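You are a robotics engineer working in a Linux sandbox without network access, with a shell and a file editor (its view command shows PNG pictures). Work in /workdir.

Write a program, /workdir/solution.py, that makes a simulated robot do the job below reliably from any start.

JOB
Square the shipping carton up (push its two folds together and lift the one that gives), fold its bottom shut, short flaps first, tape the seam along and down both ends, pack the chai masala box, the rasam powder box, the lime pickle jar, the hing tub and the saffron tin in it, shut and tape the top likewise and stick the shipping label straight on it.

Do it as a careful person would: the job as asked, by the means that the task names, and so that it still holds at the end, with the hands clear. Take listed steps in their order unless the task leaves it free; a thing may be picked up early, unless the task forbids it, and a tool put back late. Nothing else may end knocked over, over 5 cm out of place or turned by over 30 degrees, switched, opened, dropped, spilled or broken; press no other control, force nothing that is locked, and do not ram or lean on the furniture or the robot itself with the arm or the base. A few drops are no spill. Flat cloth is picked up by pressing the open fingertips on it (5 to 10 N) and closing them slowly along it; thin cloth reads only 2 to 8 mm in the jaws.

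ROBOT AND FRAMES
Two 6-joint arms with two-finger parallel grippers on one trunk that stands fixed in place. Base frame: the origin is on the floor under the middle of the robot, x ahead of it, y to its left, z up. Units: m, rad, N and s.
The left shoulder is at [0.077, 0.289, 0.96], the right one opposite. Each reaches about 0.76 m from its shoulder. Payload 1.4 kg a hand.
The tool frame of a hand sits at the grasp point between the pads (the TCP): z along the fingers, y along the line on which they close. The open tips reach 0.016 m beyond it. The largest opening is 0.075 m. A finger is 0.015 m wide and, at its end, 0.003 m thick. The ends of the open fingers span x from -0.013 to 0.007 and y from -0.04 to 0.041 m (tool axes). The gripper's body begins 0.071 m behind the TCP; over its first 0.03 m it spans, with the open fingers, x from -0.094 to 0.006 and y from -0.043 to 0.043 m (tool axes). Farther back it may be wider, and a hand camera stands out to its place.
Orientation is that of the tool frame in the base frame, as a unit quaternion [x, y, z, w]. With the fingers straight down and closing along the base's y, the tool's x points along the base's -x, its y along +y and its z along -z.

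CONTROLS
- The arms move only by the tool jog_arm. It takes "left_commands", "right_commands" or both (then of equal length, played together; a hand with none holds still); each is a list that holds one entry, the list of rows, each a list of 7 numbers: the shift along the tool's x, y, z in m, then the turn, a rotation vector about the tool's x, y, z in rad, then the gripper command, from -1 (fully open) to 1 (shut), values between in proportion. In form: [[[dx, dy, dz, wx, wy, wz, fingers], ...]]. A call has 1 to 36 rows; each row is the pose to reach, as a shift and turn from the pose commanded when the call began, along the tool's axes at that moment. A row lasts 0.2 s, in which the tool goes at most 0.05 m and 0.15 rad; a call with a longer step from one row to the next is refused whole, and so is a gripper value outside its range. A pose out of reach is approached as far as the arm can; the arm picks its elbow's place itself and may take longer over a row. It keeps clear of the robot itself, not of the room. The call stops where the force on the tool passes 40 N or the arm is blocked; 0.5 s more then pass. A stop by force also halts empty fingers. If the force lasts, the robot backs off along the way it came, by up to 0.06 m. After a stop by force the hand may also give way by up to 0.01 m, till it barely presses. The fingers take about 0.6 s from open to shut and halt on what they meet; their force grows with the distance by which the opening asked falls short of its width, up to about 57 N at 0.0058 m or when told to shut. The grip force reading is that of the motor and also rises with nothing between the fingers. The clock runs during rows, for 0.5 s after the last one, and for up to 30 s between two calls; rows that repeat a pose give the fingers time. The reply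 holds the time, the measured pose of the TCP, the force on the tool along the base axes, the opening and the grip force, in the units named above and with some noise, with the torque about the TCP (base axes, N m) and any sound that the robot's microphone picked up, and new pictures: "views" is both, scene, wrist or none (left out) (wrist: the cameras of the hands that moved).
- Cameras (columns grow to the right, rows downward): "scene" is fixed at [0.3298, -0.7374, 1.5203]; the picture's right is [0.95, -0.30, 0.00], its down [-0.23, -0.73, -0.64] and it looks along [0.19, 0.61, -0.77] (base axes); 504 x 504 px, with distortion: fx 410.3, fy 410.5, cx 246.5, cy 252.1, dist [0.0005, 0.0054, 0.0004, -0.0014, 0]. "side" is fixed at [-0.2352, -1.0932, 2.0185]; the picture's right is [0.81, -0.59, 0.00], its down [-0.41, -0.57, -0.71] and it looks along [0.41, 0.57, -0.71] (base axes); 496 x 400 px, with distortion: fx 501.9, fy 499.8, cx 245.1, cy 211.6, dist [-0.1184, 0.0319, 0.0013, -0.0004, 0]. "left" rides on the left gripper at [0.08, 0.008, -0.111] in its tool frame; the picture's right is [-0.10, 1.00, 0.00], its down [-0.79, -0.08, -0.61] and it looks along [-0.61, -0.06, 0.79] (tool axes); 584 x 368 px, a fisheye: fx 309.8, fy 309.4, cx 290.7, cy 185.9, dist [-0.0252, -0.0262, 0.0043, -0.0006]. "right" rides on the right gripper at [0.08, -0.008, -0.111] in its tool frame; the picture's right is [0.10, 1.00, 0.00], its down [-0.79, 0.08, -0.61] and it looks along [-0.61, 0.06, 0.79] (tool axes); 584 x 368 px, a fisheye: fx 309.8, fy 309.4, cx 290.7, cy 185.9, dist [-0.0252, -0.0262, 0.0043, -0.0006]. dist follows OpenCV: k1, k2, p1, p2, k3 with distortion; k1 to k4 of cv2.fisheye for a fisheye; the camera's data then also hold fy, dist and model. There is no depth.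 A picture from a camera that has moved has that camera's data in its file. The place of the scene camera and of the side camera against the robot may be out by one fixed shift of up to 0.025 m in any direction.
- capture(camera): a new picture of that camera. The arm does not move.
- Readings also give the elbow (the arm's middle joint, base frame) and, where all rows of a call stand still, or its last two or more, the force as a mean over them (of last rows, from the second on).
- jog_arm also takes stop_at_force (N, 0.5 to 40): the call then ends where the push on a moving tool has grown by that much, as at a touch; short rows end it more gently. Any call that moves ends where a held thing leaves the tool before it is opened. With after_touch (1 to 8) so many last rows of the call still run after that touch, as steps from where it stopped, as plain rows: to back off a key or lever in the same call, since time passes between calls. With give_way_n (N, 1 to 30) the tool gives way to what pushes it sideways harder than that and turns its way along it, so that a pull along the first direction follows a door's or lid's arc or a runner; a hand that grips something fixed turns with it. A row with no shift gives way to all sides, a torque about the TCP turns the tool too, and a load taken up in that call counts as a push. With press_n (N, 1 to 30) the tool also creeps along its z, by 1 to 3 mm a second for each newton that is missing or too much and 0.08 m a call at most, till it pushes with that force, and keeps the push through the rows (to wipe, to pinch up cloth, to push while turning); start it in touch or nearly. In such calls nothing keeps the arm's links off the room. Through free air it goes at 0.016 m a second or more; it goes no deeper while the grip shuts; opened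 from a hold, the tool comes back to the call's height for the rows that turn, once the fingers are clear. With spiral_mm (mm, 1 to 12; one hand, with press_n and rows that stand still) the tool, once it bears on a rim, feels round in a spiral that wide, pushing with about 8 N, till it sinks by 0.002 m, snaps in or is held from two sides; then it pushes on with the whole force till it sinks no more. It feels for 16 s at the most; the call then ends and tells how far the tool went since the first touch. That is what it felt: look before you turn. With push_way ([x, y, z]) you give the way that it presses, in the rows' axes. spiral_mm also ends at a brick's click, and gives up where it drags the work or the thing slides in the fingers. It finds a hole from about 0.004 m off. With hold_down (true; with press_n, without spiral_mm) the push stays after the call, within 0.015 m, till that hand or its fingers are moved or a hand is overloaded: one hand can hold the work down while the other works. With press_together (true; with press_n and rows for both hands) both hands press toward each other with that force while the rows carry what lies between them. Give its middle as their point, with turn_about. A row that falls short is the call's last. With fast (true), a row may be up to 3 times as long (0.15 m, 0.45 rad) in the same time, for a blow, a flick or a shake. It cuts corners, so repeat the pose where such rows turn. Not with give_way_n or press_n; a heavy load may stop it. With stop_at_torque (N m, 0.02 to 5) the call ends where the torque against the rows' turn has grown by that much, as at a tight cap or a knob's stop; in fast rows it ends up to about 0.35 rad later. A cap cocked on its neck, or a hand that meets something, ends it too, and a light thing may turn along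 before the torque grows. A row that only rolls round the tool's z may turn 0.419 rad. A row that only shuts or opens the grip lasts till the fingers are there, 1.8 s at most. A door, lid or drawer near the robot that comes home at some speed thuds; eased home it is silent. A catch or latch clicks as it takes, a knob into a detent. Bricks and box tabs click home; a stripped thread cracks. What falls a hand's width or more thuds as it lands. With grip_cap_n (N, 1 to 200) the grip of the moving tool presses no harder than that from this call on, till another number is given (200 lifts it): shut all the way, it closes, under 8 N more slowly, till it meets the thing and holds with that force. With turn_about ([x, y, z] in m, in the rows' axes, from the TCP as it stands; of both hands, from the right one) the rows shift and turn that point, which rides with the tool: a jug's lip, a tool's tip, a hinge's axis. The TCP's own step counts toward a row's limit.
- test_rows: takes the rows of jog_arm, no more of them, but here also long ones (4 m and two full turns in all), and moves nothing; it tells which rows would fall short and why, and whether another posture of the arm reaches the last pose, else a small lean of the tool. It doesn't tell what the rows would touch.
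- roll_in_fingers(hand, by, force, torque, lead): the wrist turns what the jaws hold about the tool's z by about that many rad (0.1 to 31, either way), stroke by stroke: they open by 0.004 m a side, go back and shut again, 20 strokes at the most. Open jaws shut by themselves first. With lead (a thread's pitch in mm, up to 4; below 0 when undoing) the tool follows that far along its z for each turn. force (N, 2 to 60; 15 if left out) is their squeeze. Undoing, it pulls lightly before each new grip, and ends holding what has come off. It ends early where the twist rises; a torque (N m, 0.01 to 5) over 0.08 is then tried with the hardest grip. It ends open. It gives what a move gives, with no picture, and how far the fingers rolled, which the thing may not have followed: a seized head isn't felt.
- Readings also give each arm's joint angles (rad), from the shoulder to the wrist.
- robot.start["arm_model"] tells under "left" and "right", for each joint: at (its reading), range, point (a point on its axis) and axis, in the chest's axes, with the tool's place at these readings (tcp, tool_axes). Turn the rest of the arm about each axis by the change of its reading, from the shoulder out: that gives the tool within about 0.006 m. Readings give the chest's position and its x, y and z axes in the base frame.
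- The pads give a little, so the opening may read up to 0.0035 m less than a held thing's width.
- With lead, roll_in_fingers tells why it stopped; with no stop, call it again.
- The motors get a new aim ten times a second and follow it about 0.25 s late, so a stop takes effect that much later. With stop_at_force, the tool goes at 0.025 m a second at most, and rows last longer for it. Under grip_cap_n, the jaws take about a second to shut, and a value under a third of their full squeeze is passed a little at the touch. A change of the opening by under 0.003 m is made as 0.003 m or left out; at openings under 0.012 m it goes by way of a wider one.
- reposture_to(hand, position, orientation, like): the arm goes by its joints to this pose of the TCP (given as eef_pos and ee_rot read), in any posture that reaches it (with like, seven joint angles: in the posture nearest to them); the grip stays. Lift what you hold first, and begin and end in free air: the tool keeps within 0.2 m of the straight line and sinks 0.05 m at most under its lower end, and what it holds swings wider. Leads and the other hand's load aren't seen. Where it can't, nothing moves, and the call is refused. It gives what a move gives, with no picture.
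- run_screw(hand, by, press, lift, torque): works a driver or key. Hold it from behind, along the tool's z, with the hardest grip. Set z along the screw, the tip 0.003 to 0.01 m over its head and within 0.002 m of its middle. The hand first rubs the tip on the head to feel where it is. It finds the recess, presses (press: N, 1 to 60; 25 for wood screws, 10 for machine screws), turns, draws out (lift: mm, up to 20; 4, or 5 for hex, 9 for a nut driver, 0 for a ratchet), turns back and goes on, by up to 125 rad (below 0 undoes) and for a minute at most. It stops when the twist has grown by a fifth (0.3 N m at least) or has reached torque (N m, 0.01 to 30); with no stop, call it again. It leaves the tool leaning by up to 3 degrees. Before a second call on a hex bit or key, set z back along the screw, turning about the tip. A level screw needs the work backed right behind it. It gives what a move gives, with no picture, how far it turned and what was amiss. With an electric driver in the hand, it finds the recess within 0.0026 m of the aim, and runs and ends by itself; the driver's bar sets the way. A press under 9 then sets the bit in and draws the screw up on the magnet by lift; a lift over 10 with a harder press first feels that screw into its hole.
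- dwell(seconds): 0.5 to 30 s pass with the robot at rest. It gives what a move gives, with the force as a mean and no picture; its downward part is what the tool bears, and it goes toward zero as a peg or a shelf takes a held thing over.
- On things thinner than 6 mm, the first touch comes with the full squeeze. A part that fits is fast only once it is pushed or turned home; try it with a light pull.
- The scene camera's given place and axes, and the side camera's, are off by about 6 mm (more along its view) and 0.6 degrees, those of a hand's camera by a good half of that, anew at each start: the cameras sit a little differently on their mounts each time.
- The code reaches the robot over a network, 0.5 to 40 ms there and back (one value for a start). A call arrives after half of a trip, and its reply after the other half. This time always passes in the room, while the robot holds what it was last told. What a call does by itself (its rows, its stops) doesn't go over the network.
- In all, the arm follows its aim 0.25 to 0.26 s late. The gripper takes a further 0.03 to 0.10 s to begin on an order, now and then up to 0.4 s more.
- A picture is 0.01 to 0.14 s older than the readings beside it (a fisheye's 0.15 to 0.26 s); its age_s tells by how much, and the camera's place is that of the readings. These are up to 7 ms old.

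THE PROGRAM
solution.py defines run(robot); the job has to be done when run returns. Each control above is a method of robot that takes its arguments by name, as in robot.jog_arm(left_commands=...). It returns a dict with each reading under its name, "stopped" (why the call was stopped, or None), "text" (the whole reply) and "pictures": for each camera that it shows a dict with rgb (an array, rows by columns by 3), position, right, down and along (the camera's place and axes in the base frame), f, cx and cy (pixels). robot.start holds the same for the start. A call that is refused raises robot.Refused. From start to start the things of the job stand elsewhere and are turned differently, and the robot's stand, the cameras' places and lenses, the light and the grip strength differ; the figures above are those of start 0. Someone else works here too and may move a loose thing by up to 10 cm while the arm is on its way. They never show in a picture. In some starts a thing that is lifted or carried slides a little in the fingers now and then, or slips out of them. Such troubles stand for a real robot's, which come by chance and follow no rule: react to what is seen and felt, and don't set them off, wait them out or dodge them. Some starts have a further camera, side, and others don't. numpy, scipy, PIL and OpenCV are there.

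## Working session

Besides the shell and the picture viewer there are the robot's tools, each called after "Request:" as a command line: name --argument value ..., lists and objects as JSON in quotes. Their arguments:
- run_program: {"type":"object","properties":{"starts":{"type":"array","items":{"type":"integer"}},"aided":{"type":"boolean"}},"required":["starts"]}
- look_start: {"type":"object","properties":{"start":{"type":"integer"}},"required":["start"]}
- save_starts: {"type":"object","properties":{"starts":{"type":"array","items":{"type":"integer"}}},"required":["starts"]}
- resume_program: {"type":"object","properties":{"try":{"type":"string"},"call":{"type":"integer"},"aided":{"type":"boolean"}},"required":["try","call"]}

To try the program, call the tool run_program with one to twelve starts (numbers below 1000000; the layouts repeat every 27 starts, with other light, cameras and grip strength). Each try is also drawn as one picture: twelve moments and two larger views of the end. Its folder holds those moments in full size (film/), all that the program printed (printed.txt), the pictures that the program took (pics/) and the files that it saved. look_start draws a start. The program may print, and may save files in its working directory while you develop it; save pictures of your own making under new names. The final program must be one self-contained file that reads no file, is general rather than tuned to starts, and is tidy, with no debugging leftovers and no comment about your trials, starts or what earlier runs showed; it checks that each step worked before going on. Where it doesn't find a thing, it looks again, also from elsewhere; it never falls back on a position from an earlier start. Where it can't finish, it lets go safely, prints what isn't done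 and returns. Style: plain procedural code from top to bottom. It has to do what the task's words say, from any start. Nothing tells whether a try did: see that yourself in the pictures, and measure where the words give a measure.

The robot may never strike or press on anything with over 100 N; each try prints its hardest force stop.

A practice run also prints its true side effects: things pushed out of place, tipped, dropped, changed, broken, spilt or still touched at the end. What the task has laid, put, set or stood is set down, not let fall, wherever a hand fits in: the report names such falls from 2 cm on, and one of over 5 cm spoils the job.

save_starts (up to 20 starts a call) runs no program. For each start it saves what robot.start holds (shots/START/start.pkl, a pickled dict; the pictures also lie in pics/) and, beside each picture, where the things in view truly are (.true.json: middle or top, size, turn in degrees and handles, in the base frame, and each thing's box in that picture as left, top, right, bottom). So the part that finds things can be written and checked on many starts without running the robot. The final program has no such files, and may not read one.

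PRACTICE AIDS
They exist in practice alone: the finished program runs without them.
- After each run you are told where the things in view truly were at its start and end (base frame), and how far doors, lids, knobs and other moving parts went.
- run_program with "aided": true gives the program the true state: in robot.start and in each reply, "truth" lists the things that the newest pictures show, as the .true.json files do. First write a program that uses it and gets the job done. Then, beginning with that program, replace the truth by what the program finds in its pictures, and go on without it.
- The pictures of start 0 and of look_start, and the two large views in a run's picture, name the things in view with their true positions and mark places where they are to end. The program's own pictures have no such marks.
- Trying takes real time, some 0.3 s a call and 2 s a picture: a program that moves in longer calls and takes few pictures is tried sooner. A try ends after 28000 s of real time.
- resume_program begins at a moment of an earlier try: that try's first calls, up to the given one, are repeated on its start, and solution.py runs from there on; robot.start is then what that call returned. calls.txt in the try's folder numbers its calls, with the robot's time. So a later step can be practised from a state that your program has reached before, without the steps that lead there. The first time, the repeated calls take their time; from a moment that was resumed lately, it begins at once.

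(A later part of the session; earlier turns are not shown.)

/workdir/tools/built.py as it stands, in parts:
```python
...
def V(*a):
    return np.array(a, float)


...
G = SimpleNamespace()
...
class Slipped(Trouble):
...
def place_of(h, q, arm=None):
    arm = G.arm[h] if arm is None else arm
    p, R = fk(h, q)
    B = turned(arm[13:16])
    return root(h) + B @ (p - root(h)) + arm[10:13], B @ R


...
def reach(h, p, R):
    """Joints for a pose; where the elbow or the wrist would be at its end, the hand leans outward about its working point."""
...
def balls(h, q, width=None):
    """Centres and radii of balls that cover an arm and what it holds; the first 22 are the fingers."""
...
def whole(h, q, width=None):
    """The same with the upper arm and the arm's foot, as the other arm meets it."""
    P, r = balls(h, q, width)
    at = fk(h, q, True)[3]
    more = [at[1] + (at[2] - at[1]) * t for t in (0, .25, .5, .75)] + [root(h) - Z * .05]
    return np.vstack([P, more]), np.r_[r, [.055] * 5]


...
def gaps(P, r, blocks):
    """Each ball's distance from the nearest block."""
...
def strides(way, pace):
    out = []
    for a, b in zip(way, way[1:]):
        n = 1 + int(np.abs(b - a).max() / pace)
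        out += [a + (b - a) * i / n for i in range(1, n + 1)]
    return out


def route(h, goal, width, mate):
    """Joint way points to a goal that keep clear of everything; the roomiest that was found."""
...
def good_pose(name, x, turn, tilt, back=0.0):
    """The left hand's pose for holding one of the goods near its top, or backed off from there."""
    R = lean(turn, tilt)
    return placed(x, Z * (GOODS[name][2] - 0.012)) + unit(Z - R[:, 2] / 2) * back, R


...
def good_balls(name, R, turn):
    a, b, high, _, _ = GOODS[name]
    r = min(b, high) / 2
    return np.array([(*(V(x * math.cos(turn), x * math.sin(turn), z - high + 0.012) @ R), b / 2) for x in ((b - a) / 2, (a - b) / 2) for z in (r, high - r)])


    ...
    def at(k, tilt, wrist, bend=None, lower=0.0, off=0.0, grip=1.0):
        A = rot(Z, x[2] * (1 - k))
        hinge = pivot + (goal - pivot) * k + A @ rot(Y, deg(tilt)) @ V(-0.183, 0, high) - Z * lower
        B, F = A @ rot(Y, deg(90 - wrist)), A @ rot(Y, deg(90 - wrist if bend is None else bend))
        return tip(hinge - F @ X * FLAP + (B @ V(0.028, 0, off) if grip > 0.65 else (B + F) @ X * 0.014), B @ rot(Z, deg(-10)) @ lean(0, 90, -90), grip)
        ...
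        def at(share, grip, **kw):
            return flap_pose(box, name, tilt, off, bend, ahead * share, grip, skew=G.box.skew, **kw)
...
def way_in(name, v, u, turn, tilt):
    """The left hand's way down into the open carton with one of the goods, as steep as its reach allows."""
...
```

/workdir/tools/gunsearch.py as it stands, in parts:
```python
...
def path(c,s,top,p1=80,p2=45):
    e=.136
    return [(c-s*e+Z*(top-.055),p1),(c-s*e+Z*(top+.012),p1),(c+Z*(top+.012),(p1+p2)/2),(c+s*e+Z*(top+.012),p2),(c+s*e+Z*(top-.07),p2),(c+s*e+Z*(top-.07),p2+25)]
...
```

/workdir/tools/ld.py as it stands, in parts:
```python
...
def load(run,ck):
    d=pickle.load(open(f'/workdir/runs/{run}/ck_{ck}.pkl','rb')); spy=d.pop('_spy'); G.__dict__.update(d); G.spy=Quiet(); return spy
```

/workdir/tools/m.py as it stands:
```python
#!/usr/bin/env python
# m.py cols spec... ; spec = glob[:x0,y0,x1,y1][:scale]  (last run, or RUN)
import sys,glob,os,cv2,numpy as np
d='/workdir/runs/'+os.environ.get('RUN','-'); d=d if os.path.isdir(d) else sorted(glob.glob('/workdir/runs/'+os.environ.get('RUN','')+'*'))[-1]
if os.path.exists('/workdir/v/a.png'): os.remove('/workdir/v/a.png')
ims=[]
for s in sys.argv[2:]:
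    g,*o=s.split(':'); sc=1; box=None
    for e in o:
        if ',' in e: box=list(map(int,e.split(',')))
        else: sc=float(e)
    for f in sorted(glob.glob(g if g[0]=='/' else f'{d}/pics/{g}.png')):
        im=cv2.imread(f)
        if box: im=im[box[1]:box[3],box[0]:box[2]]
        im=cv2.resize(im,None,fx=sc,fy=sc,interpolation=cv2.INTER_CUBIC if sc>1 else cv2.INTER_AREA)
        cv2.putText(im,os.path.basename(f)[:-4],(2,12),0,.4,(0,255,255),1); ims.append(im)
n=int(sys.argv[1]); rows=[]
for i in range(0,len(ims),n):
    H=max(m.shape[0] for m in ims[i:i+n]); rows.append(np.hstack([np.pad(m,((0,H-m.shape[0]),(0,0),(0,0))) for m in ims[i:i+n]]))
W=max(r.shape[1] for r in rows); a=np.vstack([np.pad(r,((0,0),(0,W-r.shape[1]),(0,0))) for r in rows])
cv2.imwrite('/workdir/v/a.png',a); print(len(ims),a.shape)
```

View /workdir/v/a.png

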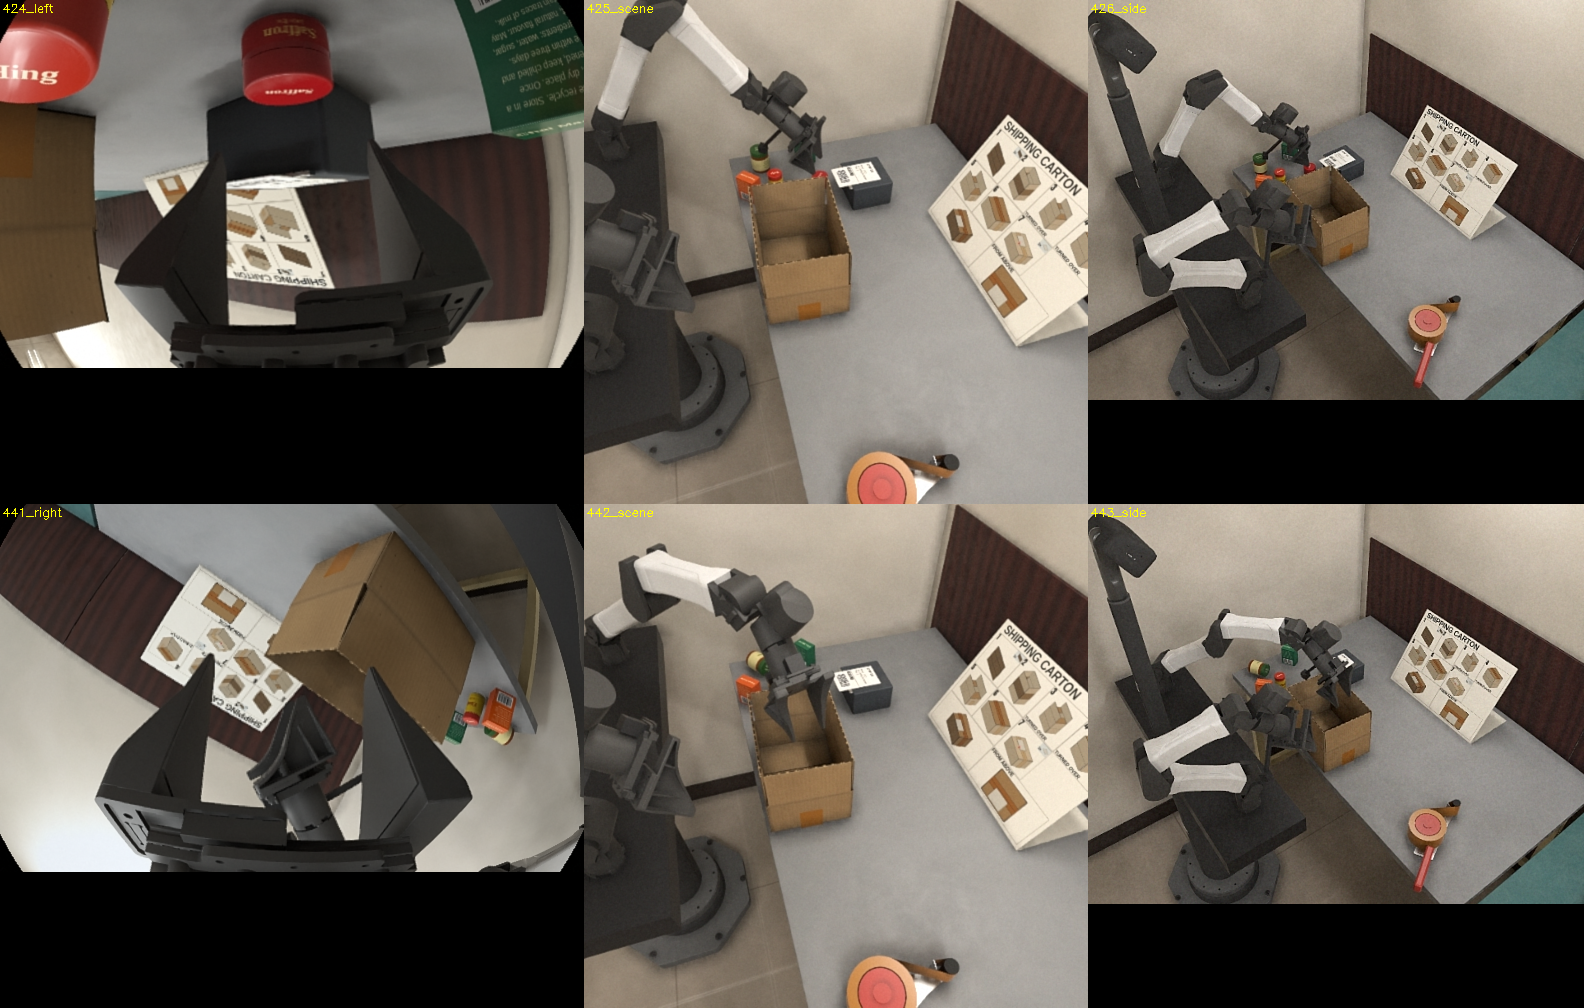

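```bash
cd /workdir && cat tools/ld.py; python3 tools/build.py >/dev/null; cat > /tmp/a.py <<'E'
import sys; sys.path.insert(0,'/workdir/tools')
from ld import *
load('100_start0',6)
print({k:v.round(3) for k,v in G.at.items()})
x=V(.571,.1559,0)
for back in (.055,.045,.02,0):
    p,R=good_pose('saffron tin',x,-30,49,back); q=reach('left',p,R)
    P,r=balls('left',q,.07); g=gaps(P,r,[G.blocks['lime pickle jar']]); i=g.argmin(); print(back,i,P[i].round(3),g[i].round(4), 'cam',(p+R@V(.08,.008,-.111)).round(3))
p,R=good_pose('saffron tin',x,-30,49,0)
G.q['left']=reach('left',p+Z*.02,R); del G.blocks['saffron tin']; G.grip['left']=1
G.held['left']=good_balls('saffron tin',R,0)
way=way_in('saffron tin',.032,-.086,-75,49)
goal=reach('left',*way[0])
w=route('left',goal,0.0,whole('right',G.q['right']))
for q in strides(w,.07)[:14]:
    P,r=balls('left',q,.046); g=gaps(P,r,[G.blocks['lime pickle jar']]); i=g.argmin(); print(len(w),i,P[i].round(3),g[i].round(4),place_of('left',q)[0].round(3))
E
python3 /tmp/a.py
```

```text
import sys,pickle,glob
sys.path.insert(0,'/workdir/tools')
import built
from built import *
class Quiet:
    def __getattr__(s,n): return lambda *a,**k: None
def load(run,ck):
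    d=pickle.load(open(f'/workdir/runs/{run}/ck_{ck}.pkl','rb')); spy=d.pop('_spy'); G.__dict__.update(d); G.spy=Quiet(); return spy
{'leaflet': array([ 0.8 , -0.24,  0.  ]), 'gun': array([ 0.43 , -0.65 ,  0.436]), 'hing tub': array([0.449, 0.17 , 0.   ]), 'saffron tin': array([0.574, 0.155, 0.   ]), 'lime pickle jar': array([0.423, 0.28 , 0.469]), 'chai masala box': array([ 0.56 ,  0.28 , -0.953]), 'rasam powder box': array([0.376, 0.159, 2.347]), 'label': array([ 0.652,  0.087, -0.003])}
0.055 35 [0.434 0.235 0.829] 0.0092 cam [0.444 0.238 0.829]
0.045 35 [0.436 0.234 0.819] 0.006 cam [0.446 0.237 0.82 ]
0.02 35 [0.442 0.23  0.795] 0.01 cam [0.452 0.234 0.796]
0 35 [0.447 0.228 0.776] 0.0146 cam [0.457 0.231 0.776]
3 35 [0.44  0.219 0.817] 0.0196 [0.563 0.145 0.805]
3 35 [0.431 0.211 0.837] 0.0303 [0.553 0.135 0.825]
3 35 [0.421 0.204 0.856] 0.0456 [0.542 0.126 0.845]
3 35 [0.41  0.197 0.875] 0.0636 [0.53  0.118 0.864]
3 35 [0.398 0.192 0.893] 0.0825 [0.516 0.11  0.882]
3 35 [0.385 0.187 0.911] 0.1017 [0.502 0.104 0.899]
3 35 [0.371 0.183 0.927] 0.1209 [0.487 0.098 0.916]
3 35 [0.356 0.18  0.942] 0.1398 [0.471 0.093 0.931]
3 35 [0.341 0.178 0.957] 0.1584 [0.454 0.09  0.946]
3 35 [0.325 0.177 0.97 ] 0.1766 [0.436 0.087 0.959]
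3 35 [0.335 0.167 0.976] 0.181 [0.443 0.073 0.965]
3 35 [0.344 0.156 0.981] 0.1864 [0.45 0.06 0.97]
3 35 [0.353 0.145 0.985] 0.1925 [0.456 0.046 0.974]
3 35 [0.361 0.134 0.989] 0.1993 [0.461 0.031 0.978]
```

```bash
cd /workdir && for d in runs/098* runs/100_start{0,9,12}; do echo "## $d"; awk '/== 5 turning/{f=1} /== ckpt 6/{f=0} f' $d/log.txt | grep -E "~|box|clamp" | cut -c1-120 | head -12; done
```

```text
## runs/098_start0
## runs/098_start1
## runs/098_start12
## runs/098_start2
## runs/098_start3
## runs/098_start37
[240 448s]      ~  [0.333, -0.149, 0.876] yaw -88
[245 450s]    box [ 0.411 -0.142] 3 1.00/0.98 err [-3.  4.] 1 | 
[249 462s]      ~  [0.334, -0.144, 0.877] yaw -88
[250 469s]      ~  [0.473, -0.155, 0.93] yaw -93 tilt 137
[251 473s]      ~  [0.499, -0.148, 0.832] yaw -87 tilt 104
[252 475s]      ~  [0.479, -0.145, 0.792] yaw -82
[257 482s]    box [ 0.385 -0.155] 9 1.00/0.98 err [-3.  1.] 0 | 
[259 491s]      ~ leftT=6 [0.48, -0.148, 0.795] yaw -85
[260 493s]      ~ leftT=4 [0.499, -0.158, 0.796] yaw -95
[261 495s]      ~  [0.499, -0.161, 0.792] yaw -95
[266 502s]    box [ 0.403 -0.152] -3 1.00/0.98 err [-4. -0.] 2 | 
## runs/098_start7
## runs/098_start9
[276 495s]      ~  [0.352, -0.141, 0.876] yaw -91
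[281 497s]    box [ 0.435 -0.135] -1 0.99/0.97 err [-2.  3.] -1 | 
[285 508s]      ~  [0.352, -0.134, 0.876] yaw -91
[286 516s]      ~  [0.475, -0.138, 0.993] yaw -94 tilt 170
[287 519s]      ~  [0.486, -0.142, 0.915] yaw -92 tilt 180
[288 521s]      ~  [0.486, -0.141, 0.915] yaw -92 tilt 180
[293 529s]    box [ 0.436 -0.135] -2 0.98/0.94 err [-47.   2.] 0 | 
## runs/100_start0
[360 628s]      ~  [0.357, -0.133, 0.876] yaw -92
[365 631s]    box [ 0.44  -0.133] -1 0.99/0.96 err [-1.  3.] 0 | 
[369 642s]      ~  [0.357, -0.128, 0.876] yaw -92
[369 642s]    clamp [ -2. 121.  -1.] [  -4. -123.    1.]
[370 650s]      ~ rightT=14 [0.491, -0.136, 0.875] yaw -88 tilt 115
[371 653s]      ~ rightT=25 [0.5, -0.138, 0.793] yaw -86
[372 655s]      ~ rightT=9 [0.503, -0.134, 0.793] yaw -87
[377 662s]    box [ 0.41 -0.14] 4 1.00/0.93 err [-3. -0.] 0 | rightT=9
[379 671s]      ~ leftT=7 rightT=9 [0.504, -0.138, 0.794] yaw -89
[380 673s]      ~ leftT=5 rightT=9 [0.529, -0.146, 0.794] yaw -95
[381 675s]      ~ rightT=9 [0.528, -0.148, 0.793] yaw -95
[386 683s]    box [ 0.438 -0.142] -5 0.99/0.94 err [-2. -1.] 0 | rightT=9
## runs/100_start9
[262 471s]      ~  [0.348, -0.145, 0.876] yaw -93
[267 473s]    box [ 0.434 -0.134] -4 0.99/0.96 err [0. 4.] -1 | 
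[270 483s]      ~  [0.349, -0.138, 0.876] yaw -94
[270 483s]    clamp [  7. 124.   2.] [ -10. -125.   -1.]
[271 491s]      ~ rightT=9 [0.497, -0.148, 0.884] yaw -89 tilt 112
[272 495s]      ~ leftT=3 rightT=10 [0.514, -0.146, 0.794] yaw -86
[273 497s]      ~  [0.515, -0.145, 0.792] yaw -86
[278 504s]    box [ 0.426 -0.141] 4 0.99/0.96 err [-0. -2.] 0 | 
[280 513s]      ~ leftT=8 [0.517, -0.15, 0.794] yaw -88
[281 515s]      ~ leftT=7 [0.526, -0.155, 0.794] yaw -92
[282 517s]      ~  [0.525, -0.158, 0.792] yaw -92
[287 524s]    box [ 0.436 -0.146] -2 0.99/0.96 err [-1. -3.] 0 | 
## runs/100_start12
[277 489s]      ~  [0.35, -0.135, 0.876] yaw -93
[282 492s]    box [ 0.445 -0.139] -2 0.97/0.96 err [4. 1.] 1 | 
[286 502s]      ~  [0.351, -0.136, 0.876] yaw -93
[286 502s]    clamp [  1. 124.   1.] [  -4. -127.   -2.]
[287 510s]      ~ leftT=3 rightT=8 [0.493, -0.145, 0.854] yaw -93 tilt 89
[288 513s]      ~ leftT=4 rightT=10 [0.528, -0.141, 0.792] yaw -88
[289 515s]      ~  [0.53, -0.139, 0.792] yaw -88
[294 523s]    box [ 0.447 -0.143] 3 0.97/0.93 err [ 1. -1.] 0 | 
```

```bash
cd /workdir && for s in 0 2; do echo "#### $s"; awk '/== 4 taping/{f=1} /== ckpt 5/{f=0} f' runs/100_start$s/log.txt | grep -v "! eased" | grep -v -E "err gun|at hover|short of" | cut -c1-150 | sed 's/true-model //'; done
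```

```text
#### 0
[169 304s] == 4 taping the bottom
[178 320s]    gripped gun 0.0219 57.2
[183 332s]      gun tack vuz [-5.  2. -4.] tilt 87 89 roller [ -3. -99.  49.]
[184 335s]    >> heard: rip, rip
[184 335s]      gun tack pressed vuz [-4.  1. -3.] tilt 89 90 roller [  3. -75.  16.]
[185 337s]    >> heard: rip, rip
[186 341s]    >> heard: snap
[191 346s]    box [ 0.448 -0.128] 3 far=96 near=87 1.00/0.97 err [-3.  4.] 0 | 
[193 351s]    >> heard: rip
[200 361s]    box [ 0.439 -0.135] 47 1.00/0.96 err [-1.  3.] 0 | 
[209 374s]      gun leg vuz [-6. -3. -2.] tilt 88 90 roller [  -1. -132.  -44.]
[210 376s]      gun leg trimmed vuz [-5. -4. -2.] tilt 88 90 roller [  -3. -129.  -36.]
[211 377s]    >> heard: rip
[211 377s]      gun leg vuz [-5. -4. -3.] tilt 86 89 roller [  -6. -126.  -15.]
[212 378s]      gun leg trimmed vuz [-6. -4. -3.] tilt 86 88 roller [  -5. -127.  -15.]
[216 386s]    >> heard: snap, rip
[216 386s]      gun top vuz [-4.  1. -2.] tilt 89 90 roller [ -1. -92.  15.]
[217 389s]    >> heard: rip, rip
[217 389s]      gun top vuz [-4.  1. -2.] tilt 89 91 roller [  3. -32.  15.]
[218 392s]    >> heard: rip, rip
[218 392s]      gun top vuz [-5.  0. -3.] tilt 89 91 roller [ 2. 40. 16.]
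[219 396s]    >> heard: rip, rip
[224 402s]    >> heard: rip
[225 403s]      gun leg vuz [-4.  5. -7.] tilt 89 90 roller [  1. 128.  -8.]
[226 404s]    >> heard: rip
[226 404s]      gun leg trimmed vuz [-4.  5. -8.] tilt 89 90 roller [  0. 128.  -9.]
[227 406s]      gun leg vuz [-4.  5. -8.] tilt 88 90 roller [ -1. 127. -38.]
[229 411s]    >> heard: snap
[235 419s]    box [ 0.44  -0.134] 47 1.00/0.96 err [-0.  3.] 2 | 
[235 419s]    laid True ++++-----+++++++++++++++++++++++++++--- +---+++++++++++++++++++++
[251 441s]    gripped gun 0.0219 56.6
[262 462s]      gun leg vuz [ 8. -3. -3.] tilt 93 90 roller [  -2. -130.  -41.]
[263 464s]      gun leg vuz [ 8. -4. -4.] tilt 91 88 roller [  -9. -127.  -22.]
[264 465s]      gun leg trimmed vuz [ 7. -4. -4.] tilt 91 87 roller [  -7. -127.  -16.]
[270 472s]      gun leg vuz [ 8. -4. -3.] tilt 93 89 roller [   9. -129.  -42.]
[271 474s]      gun leg vuz [ 8. -4. -3.] tilt 92 88 roller [   3. -128.  -22.]
[272 476s]      gun leg trimmed vuz [ 8. -3. -4.] tilt 91 88 roller [   5. -128.  -14.]
[277 482s]    >> heard: rip
[278 483s]      gun leg vuz [ 8. -3. -3.] tilt 93 89 roller [ -17. -128.  -43.]
[279 484s]      gun leg trimmed vuz [ 8. -3. -4.] tilt 92 88 roller [ -17. -127.  -43.]
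[280 486s]    >> heard: rip
[280 486s]      gun leg vuz [ 8. -4. -4.] tilt 91 88 roller [ -16. -127.  -18.]
[281 487s]      gun leg trimmed vuz [ 7. -4. -4.] tilt 91 87 roller [ -16. -127.  -16.]
[285 494s]    >> heard: rip
[285 494s]      gun top vuz [10.  1. -2.] tilt 94 90 roller [-16. -92.  16.]
[287 500s]    >> heard: snap
[293 506s]    box [ 0.435 -0.136] 46 1.00/0.97 err [0. 3.] 1 | 
[293 506s]    laid False ++++++++++++++++++++++++++++++++++++--- +++++++++++++++++++++++++
[309 529s]    gripped gun 0.0219 56.7
[320 550s]    >> heard: rip
[321 551s]      gun leg vuz [-3. -2. -0.] tilt 88 90 roller [  -3. -130.  -41.]
[322 552s]    >> heard: rip
[322 552s]      gun leg vuz [-3. -3. -1.] tilt 87 89 roller [  -6. -129.  -19.]
[323 554s]    >> heard: rip
[323 554s]      gun leg trimmed vuz [-3. -3. -1.] tilt 87 88 roller [  -5. -129.  -15.]
[327 561s]    >> heard: snap, rip
[327 561s]      gun top vuz [-1.  2.  0.] tilt 89 90 roller [ -2. -91.  14.]
[328 564s]    >> heard: rip, rip
[328 564s]      gun top vuz [-1.  1.  0.] tilt 89 90 roller [  1. -30.  13.]
[329 568s]    >> heard: rip, rip
[329 568s]      gun top vuz [-2.  1. -2.] tilt 90 91 roller [ 2. 45. 15.]
[330 571s]    >> heard: rip, rip
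[333 576s]    >> heard: rip
[334 577s]      gun leg vuz [-1.  6. -6.] tilt 89 90 roller [ -1. 127.  -9.]
[335 578s]    >> heard: rip
[335 578s]      gun leg vuz [-2.  6. -7.] tilt 88 89 roller [ -2. 127. -35.]
[336 580s]      gun leg trimmed vuz [-2.  6. -7.] tilt 88 89 roller [ -1. 127. -42.]
[338 585s]    >> heard: snap
[344 593s]    box [ 0.433 -0.137] 45 1.00/0.96 err [-0.  3.] 1 | 
[344 593s]    laid True ++++++++++++++++++++++++++++++++++++++- +++++++++++++++++++++++++
[346 598s]    >> heard: rip
[352 607s]    box [ 0.441 -0.133] -2 1.00/0.96 err [-1.  3.] 0 | 
[353 614s]    >> heard: snap
#### 2
[199 333s] == 4 taping the bottom
[209 348s]    gripped gun 0.0218 52.2
[213 359s]      gun tack vuz [-1.  4. -2.] tilt 87 89 roller [  -6. -101.   47.]
[214 362s]    >> heard: rip, rip
[214 362s]      gun tack pressed vuz [-1.  3. -0.] tilt 89 90 roller [  1. -75.  14.]
[215 365s]    >> heard: rip, rip
[216 368s]    >> heard: snap
[221 374s]    box [ 0.452 -0.134] 1 far=93 near=91 1.00/0.98 err [-3.  1.] 0 | 
[223 379s]    >> heard: rip
[229 388s]    box [ 0.444 -0.14 ] 49 0.99/0.96 err [-1. -0.] -1 | 
[239 402s]      gun leg vuz [-1. -2. -5.] tilt 89 90 roller [  -1. -130.  -40.]
[240 404s]    >> heard: rip
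[240 404s]      gun leg vuz [-0. -4. -4.] tilt 88 89 roller [  -5. -126.  -19.]
[241 405s]      gun leg trimmed vuz [-0. -3. -5.] tilt 87 88 roller [  -4. -127.  -16.]
[245 412s]    >> heard: rip
[245 412s]      gun top vuz [  2.   1. -10.] tilt 92 91 roller [  4. -98.  24.]
[246 415s]    >> heard: rip
[246 415s]      gun top vuz [  2.  -2. -10.] tilt 92 92 roller [  4. -38.  24.]
[247 419s]    >> heard: rip, rip
[247 419s]      gun top vuz [  1.  -2. -11.] tilt 93 92 roller [ 3. 36. 25.]
[248 422s]    >> heard: rip, rip
[253 429s]    >> heard: snap, rip
[254 430s]      gun leg vuz [ -0.   0. -16.] tilt 91 91 roller [  3. 134.  -9.]
[255 431s]    >> heard: rip
[255 431s]      gun leg vuz [  1.  -1. -17.] tilt 90 90 roller [ -1. 132. -38.]
[257 436s]    >> heard: snap
[263 444s]    box [ 0.446 -0.146] 50 1.00/0.97 err [-0. -2.] 0 | 
[263 444s]    laid True -+     +++++++++++++++++++++++----++++-    ++++++++++++++++++--++
[281 468s]    gripped gun 0.0218 51.5
[292 489s]    >> heard: rip
[293 490s]      gun leg vuz [-6. -2. -8.] tilt 88 90 roller [  -3. -128.  -42.]
[294 491s]      gun leg vuz [-5. -3. -7.] tilt 87 89 roller [  -6. -125.  -20.]
[295 493s]      gun leg trimmed vuz [-6. -3. -8.] tilt 87 88 roller [  -4. -125.  -16.]
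[300 501s]    >> heard: snap, rip
[300 501s]      gun top vuz [-4.  1. -6.] tilt 90 91 roller [  3. -95.  20.]
[301 503s]    >> heard: rip
[301 503s]      gun top vuz [-4. -1. -7.] tilt 90 91 roller [  1. -37.  20.]
[302 507s]    >> heard: rip, rip
[302 507s]      gun top vuz [-4. -0. -9.] tilt 90 91 roller [ 2. 34. 22.]
[303 511s]    >> heard: rip, rip
[307 516s]    >> heard: snap, rip
[308 518s]    >> stopped in row 2 (left hand): the arm was blocked (hand on something outside); the commanded pose is now the measured one [1.6, 0.3, 
[308 518s]      gun leg vuz [ -5.   0. -13.] tilt 90 90 roller [  4. 139. -15.]
[309 520s]    >> stopped in row 5 (left hand): the arm was blocked (hand on something outside); the commanded pose is now the measured one [-0.2, -0.3
[309 520s]      gun leg trimmed vuz [ -6.   1. -13.] tilt 90 91 roller [ -0. 137.  -9.]
[310 522s]    >> heard: rip | stopped in row 6 (left hand): the arm was blocked (hand on something outside); the commanded pose is now the measured [1
[310 522s]      gun leg vuz [ -5.   0. -13.] tilt 90 91 roller [ -0. 136. -35.]
[311 524s]    >> stopped in row 5 (left hand): the arm was blocked (hand on something outside); the commanded pose is now the measured one [0.4, 0.6, 
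[311 524s]      gun leg trimmed vuz [ -6.   0. -13.] tilt 90 90 roller [ -1. 138. -43.]
[312 526s]    >> stopped in row 7 (left hand): the arm was blocked (hand on something outside); the commanded pose is now the measured one [1.0, 0.9, 
[313 530s]    >> heard: snap
[319 538s]    box [ 0.447 -0.147] 51 1.00/0.98 err [ 0. -2.] 0 | 
[319 538s]    laid True -+++   ++++++++++++++++++++++++---++++- +  +++++++++++++++++++-++
[327 552s]    box [ 0.447 -0.136] 1 1.00/0.97 err [-2.  1.] -1 | 
```

```bash
cd /workdir && RUN=100_start0 tools/m.py 3 '21[789]_*' '26[345]_*' '32[345]_*'; cat src/vision.py | sed -n 1,120p
```

```text
9 (1512, 1584, 3)
from space import *
from scipy.ndimage import map_coordinates
from scipy.optimize import least_squares

LONG, WIDE, FLAP, CARD = 0.24, 0.17, 0.085, 0.004


def snap(name):
    """A new picture, with the balls of the white arm links and of what the right hand holds, which hide things."""
    G.r = {**G.r, **G.robot.capture(camera=name)}
    arms = {h: np.column_stack(whole(h, joints(h))) for h in HANDS}
    return dict(view(name), arms=np.vstack([arms['left'][-9:], arms['right'][-9:], arms['right'][-12 - len(G.held['right']):-12]]))


def unhidden(cam):
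    """One where a picture is not covered by the arms, else zero."""
    mask = np.ones(cam['rgb'].shape[:2], np.float32)
    for ball in cam.get('arms', ()):
        ray = ball[:3] - cam['p']
        if ray @ cam['R'][:, 2] > ball[3] + 0.03:
            rim = drum(0, 0, ball[3] * 1.1, 0, 0) @ frame(ray, cam['R'][:, 1]).T
            cv2.fillConvexPoly(mask, cv2.convexHull(np.clip(project(cam, ball[:3] + rim), -3e3, 3e3).astype(np.int32)), 0)
    return mask


def cuboid(x0, x1, y0, y1, z0, z1):
    return np.array([(x, y, z) for x in (x0, x1) for y in (y0, y1) for z in (z0, z1)])


def drum(x, y, r, z0, z1):
    return np.array([(x + r * math.cos(a), y + r * math.sin(a), z) for a in np.arange(16) * math.pi / 8 for z in (z0, z1)])


def learn_cast(cam):
    """The camera's colour cast, taken from the grey table top."""
    P = np.array([[x, y, TABLE] for x in np.arange(0.34, 0.8, 0.01) for y in np.arange(-0.7, 0.36, 0.01)])
    px = project(cam, P)
    im = cv2.GaussianBlur(cam['rgb'].astype(np.float32), (0, 0), 1.5)
    px = px[in_view(cam, px, 5)].astype(int)
    c = np.log(im[px[:, 1], px[:, 0]] + 4)
    d = np.stack([c[:, 0] - c[:, 1], c[:, 2] - c[:, 1]], 1)[(c[:, 1] > math.log(80)) & (c[:, 1] < math.log(195))]
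    d = d[(d[:, 0] - d[:, 1] < 0.33) & (np.abs(d) < 0.25).all(1)]
    m = np.median(d, 0)
    m = np.median(d[np.abs(d - m).max(1) < 0.05], 0)
    G.cast[cam['name']] = np.exp(-V(m[0], 0, m[1])).astype(np.float32)


def in_view(cam, px, border):
    H, W = cam['rgb'].shape[:2]
    return (px[..., 0] > border) & (px[..., 0] < W - 1 - border) & (px[..., 1] > border) & (px[..., 1] < H - 1 - border)


def brown(cam):
    """Adds white-balanced colour maps to a view; returns red minus blue, which is about zero on the table."""
    if 'brown' not in cam:
        im = cv2.GaussianBlur(cam['rgb'].astype(np.float32), (0, 0), 0.7) * G.cast[cam['name']]
        lg = np.log(im + 4)
        cam.update(im=im, brown=im[..., 0] - im[..., 2], rb=lg[..., 0] - lg[..., 2], rg=lg[..., 0] - lg[..., 1])
    return cam['brown']


def is_card(rb, rg):
    return (rb > 0.32) & (rb < 0.9) & (rg > 0.09) & (rg < 0.36) & (rg < 0.62 * rb)


def sample(img, px):
    return map_coordinates(img, [px[..., 1], px[..., 0]], order=1, mode='nearest')


def flat_edges(m=(0.136, 0.132, 0.003, 0.003)):
    """Outline of the flat carton's upper face: points, edge directions, outward directions (x to the top, y to the left fold)."""
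    lo, sh, g1, g2 = m
    def z(y):
        return 0.0139 - max(0.0, y - 0.035) * 0.035
    segs = []
    for s in (-1, 1):
        segs += [((s * lo, -0.205 + g1), (s * lo, 0.035 - g1), s * X), ((s * sh, 0.035 + g2), (s * sh, 0.205 - g2), s * X),
                 ((s * 0.053, -0.205 + g1), (s * lo, -0.205 + g1), -Y), ((s * 0.05, 0.205 - g2), (s * sh, 0.205 - g2), Y)]
    segs += [((-0.049, -0.205), (0.049, -0.205), -Y), ((-0.045, 0.205), (0.045, 0.205), Y)]
    P, D, N = [], [], []
    for (a, b, n), k in zip(segs, [14, 10, 6, 6] * 2 + [6, 6]):
        a, b = V(*a, z(a[1])), V(*b, z(b[1]))
        for t in (np.arange(k) + 0.5) / k:
            P.append(a + (b - a) * t)
            D.append(unit(b - a))
            N.append(n)
    return np.array(P), np.array(D), np.array(N)


def find_edges(cam, P, D, N, reach):
    """Searches across each projected edge for the step from card to something else."""
    f = brown(cam)
    px = project(cam, P)
    t = project(cam, P + D * 0.002) - px
    n = np.stack([t[:, 1], -t[:, 0]], 1) / (np.linalg.norm(t, axis=1, keepdims=True) + 1e-9)
    n *= np.sign(((project(cam, P + N * 0.002) - px) * n).sum(1) + 1e-12)[:, None]
    s = np.arange(-reach - 4, reach + 4.01, 0.5)
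    Q = px[:, None] + n[:, None] * s[None, :, None]
    v = sample(f, Q)
    g = v[:, :-4] - v[:, 4:]
    k = np.arange(8, len(s) - 8)
    inner, outer = Q[:, k - 6], Q[:, k + 8]
    rb, rg = sample(cam['rb'], inner), sample(cam['rg'], inner)
    card = is_card(rb, rg)
    score = g[:, k - 2] * card * (1 - 0.4 * np.abs(s[k]) / (reach + 1))
    best = score.argmax(1)
    i, j = np.arange(len(P)), k[best] - 2
    a, b, c = g[i, j - 1], g[i, j], g[i, j + 1]
    off = s[k[best]] + 0.25 * np.clip((a - c) / np.minimum(a - 2 * b + c, -1e-6), -2, 2)
    hit = px + n * off[:, None]
    inside = sample(f, hit - n * 3)
    far = sample(cam['im'][..., 1], hit + n * 7)
    ok = (score[i, best] > 0.2 * inside) & (inside > 18) & (far > 0.42 * sample(cam['im'][..., 1], hit - n * 3))
    ok &= in_view(cam, hit, 4) & (((P - cam['p']) @ cam['R'][:, 2]) > 0.02)
    return ok, hit, n


def ground(x0, x1, y0, y1, z, cell):
    xs, ys = np.arange(x0, x1, cell), np.arange(y0, y1, cell)
    return np.stack([*np.meshgrid(xs, ys, indexing='ij'), np.full((len(xs), len(ys)), z)], -1)
```

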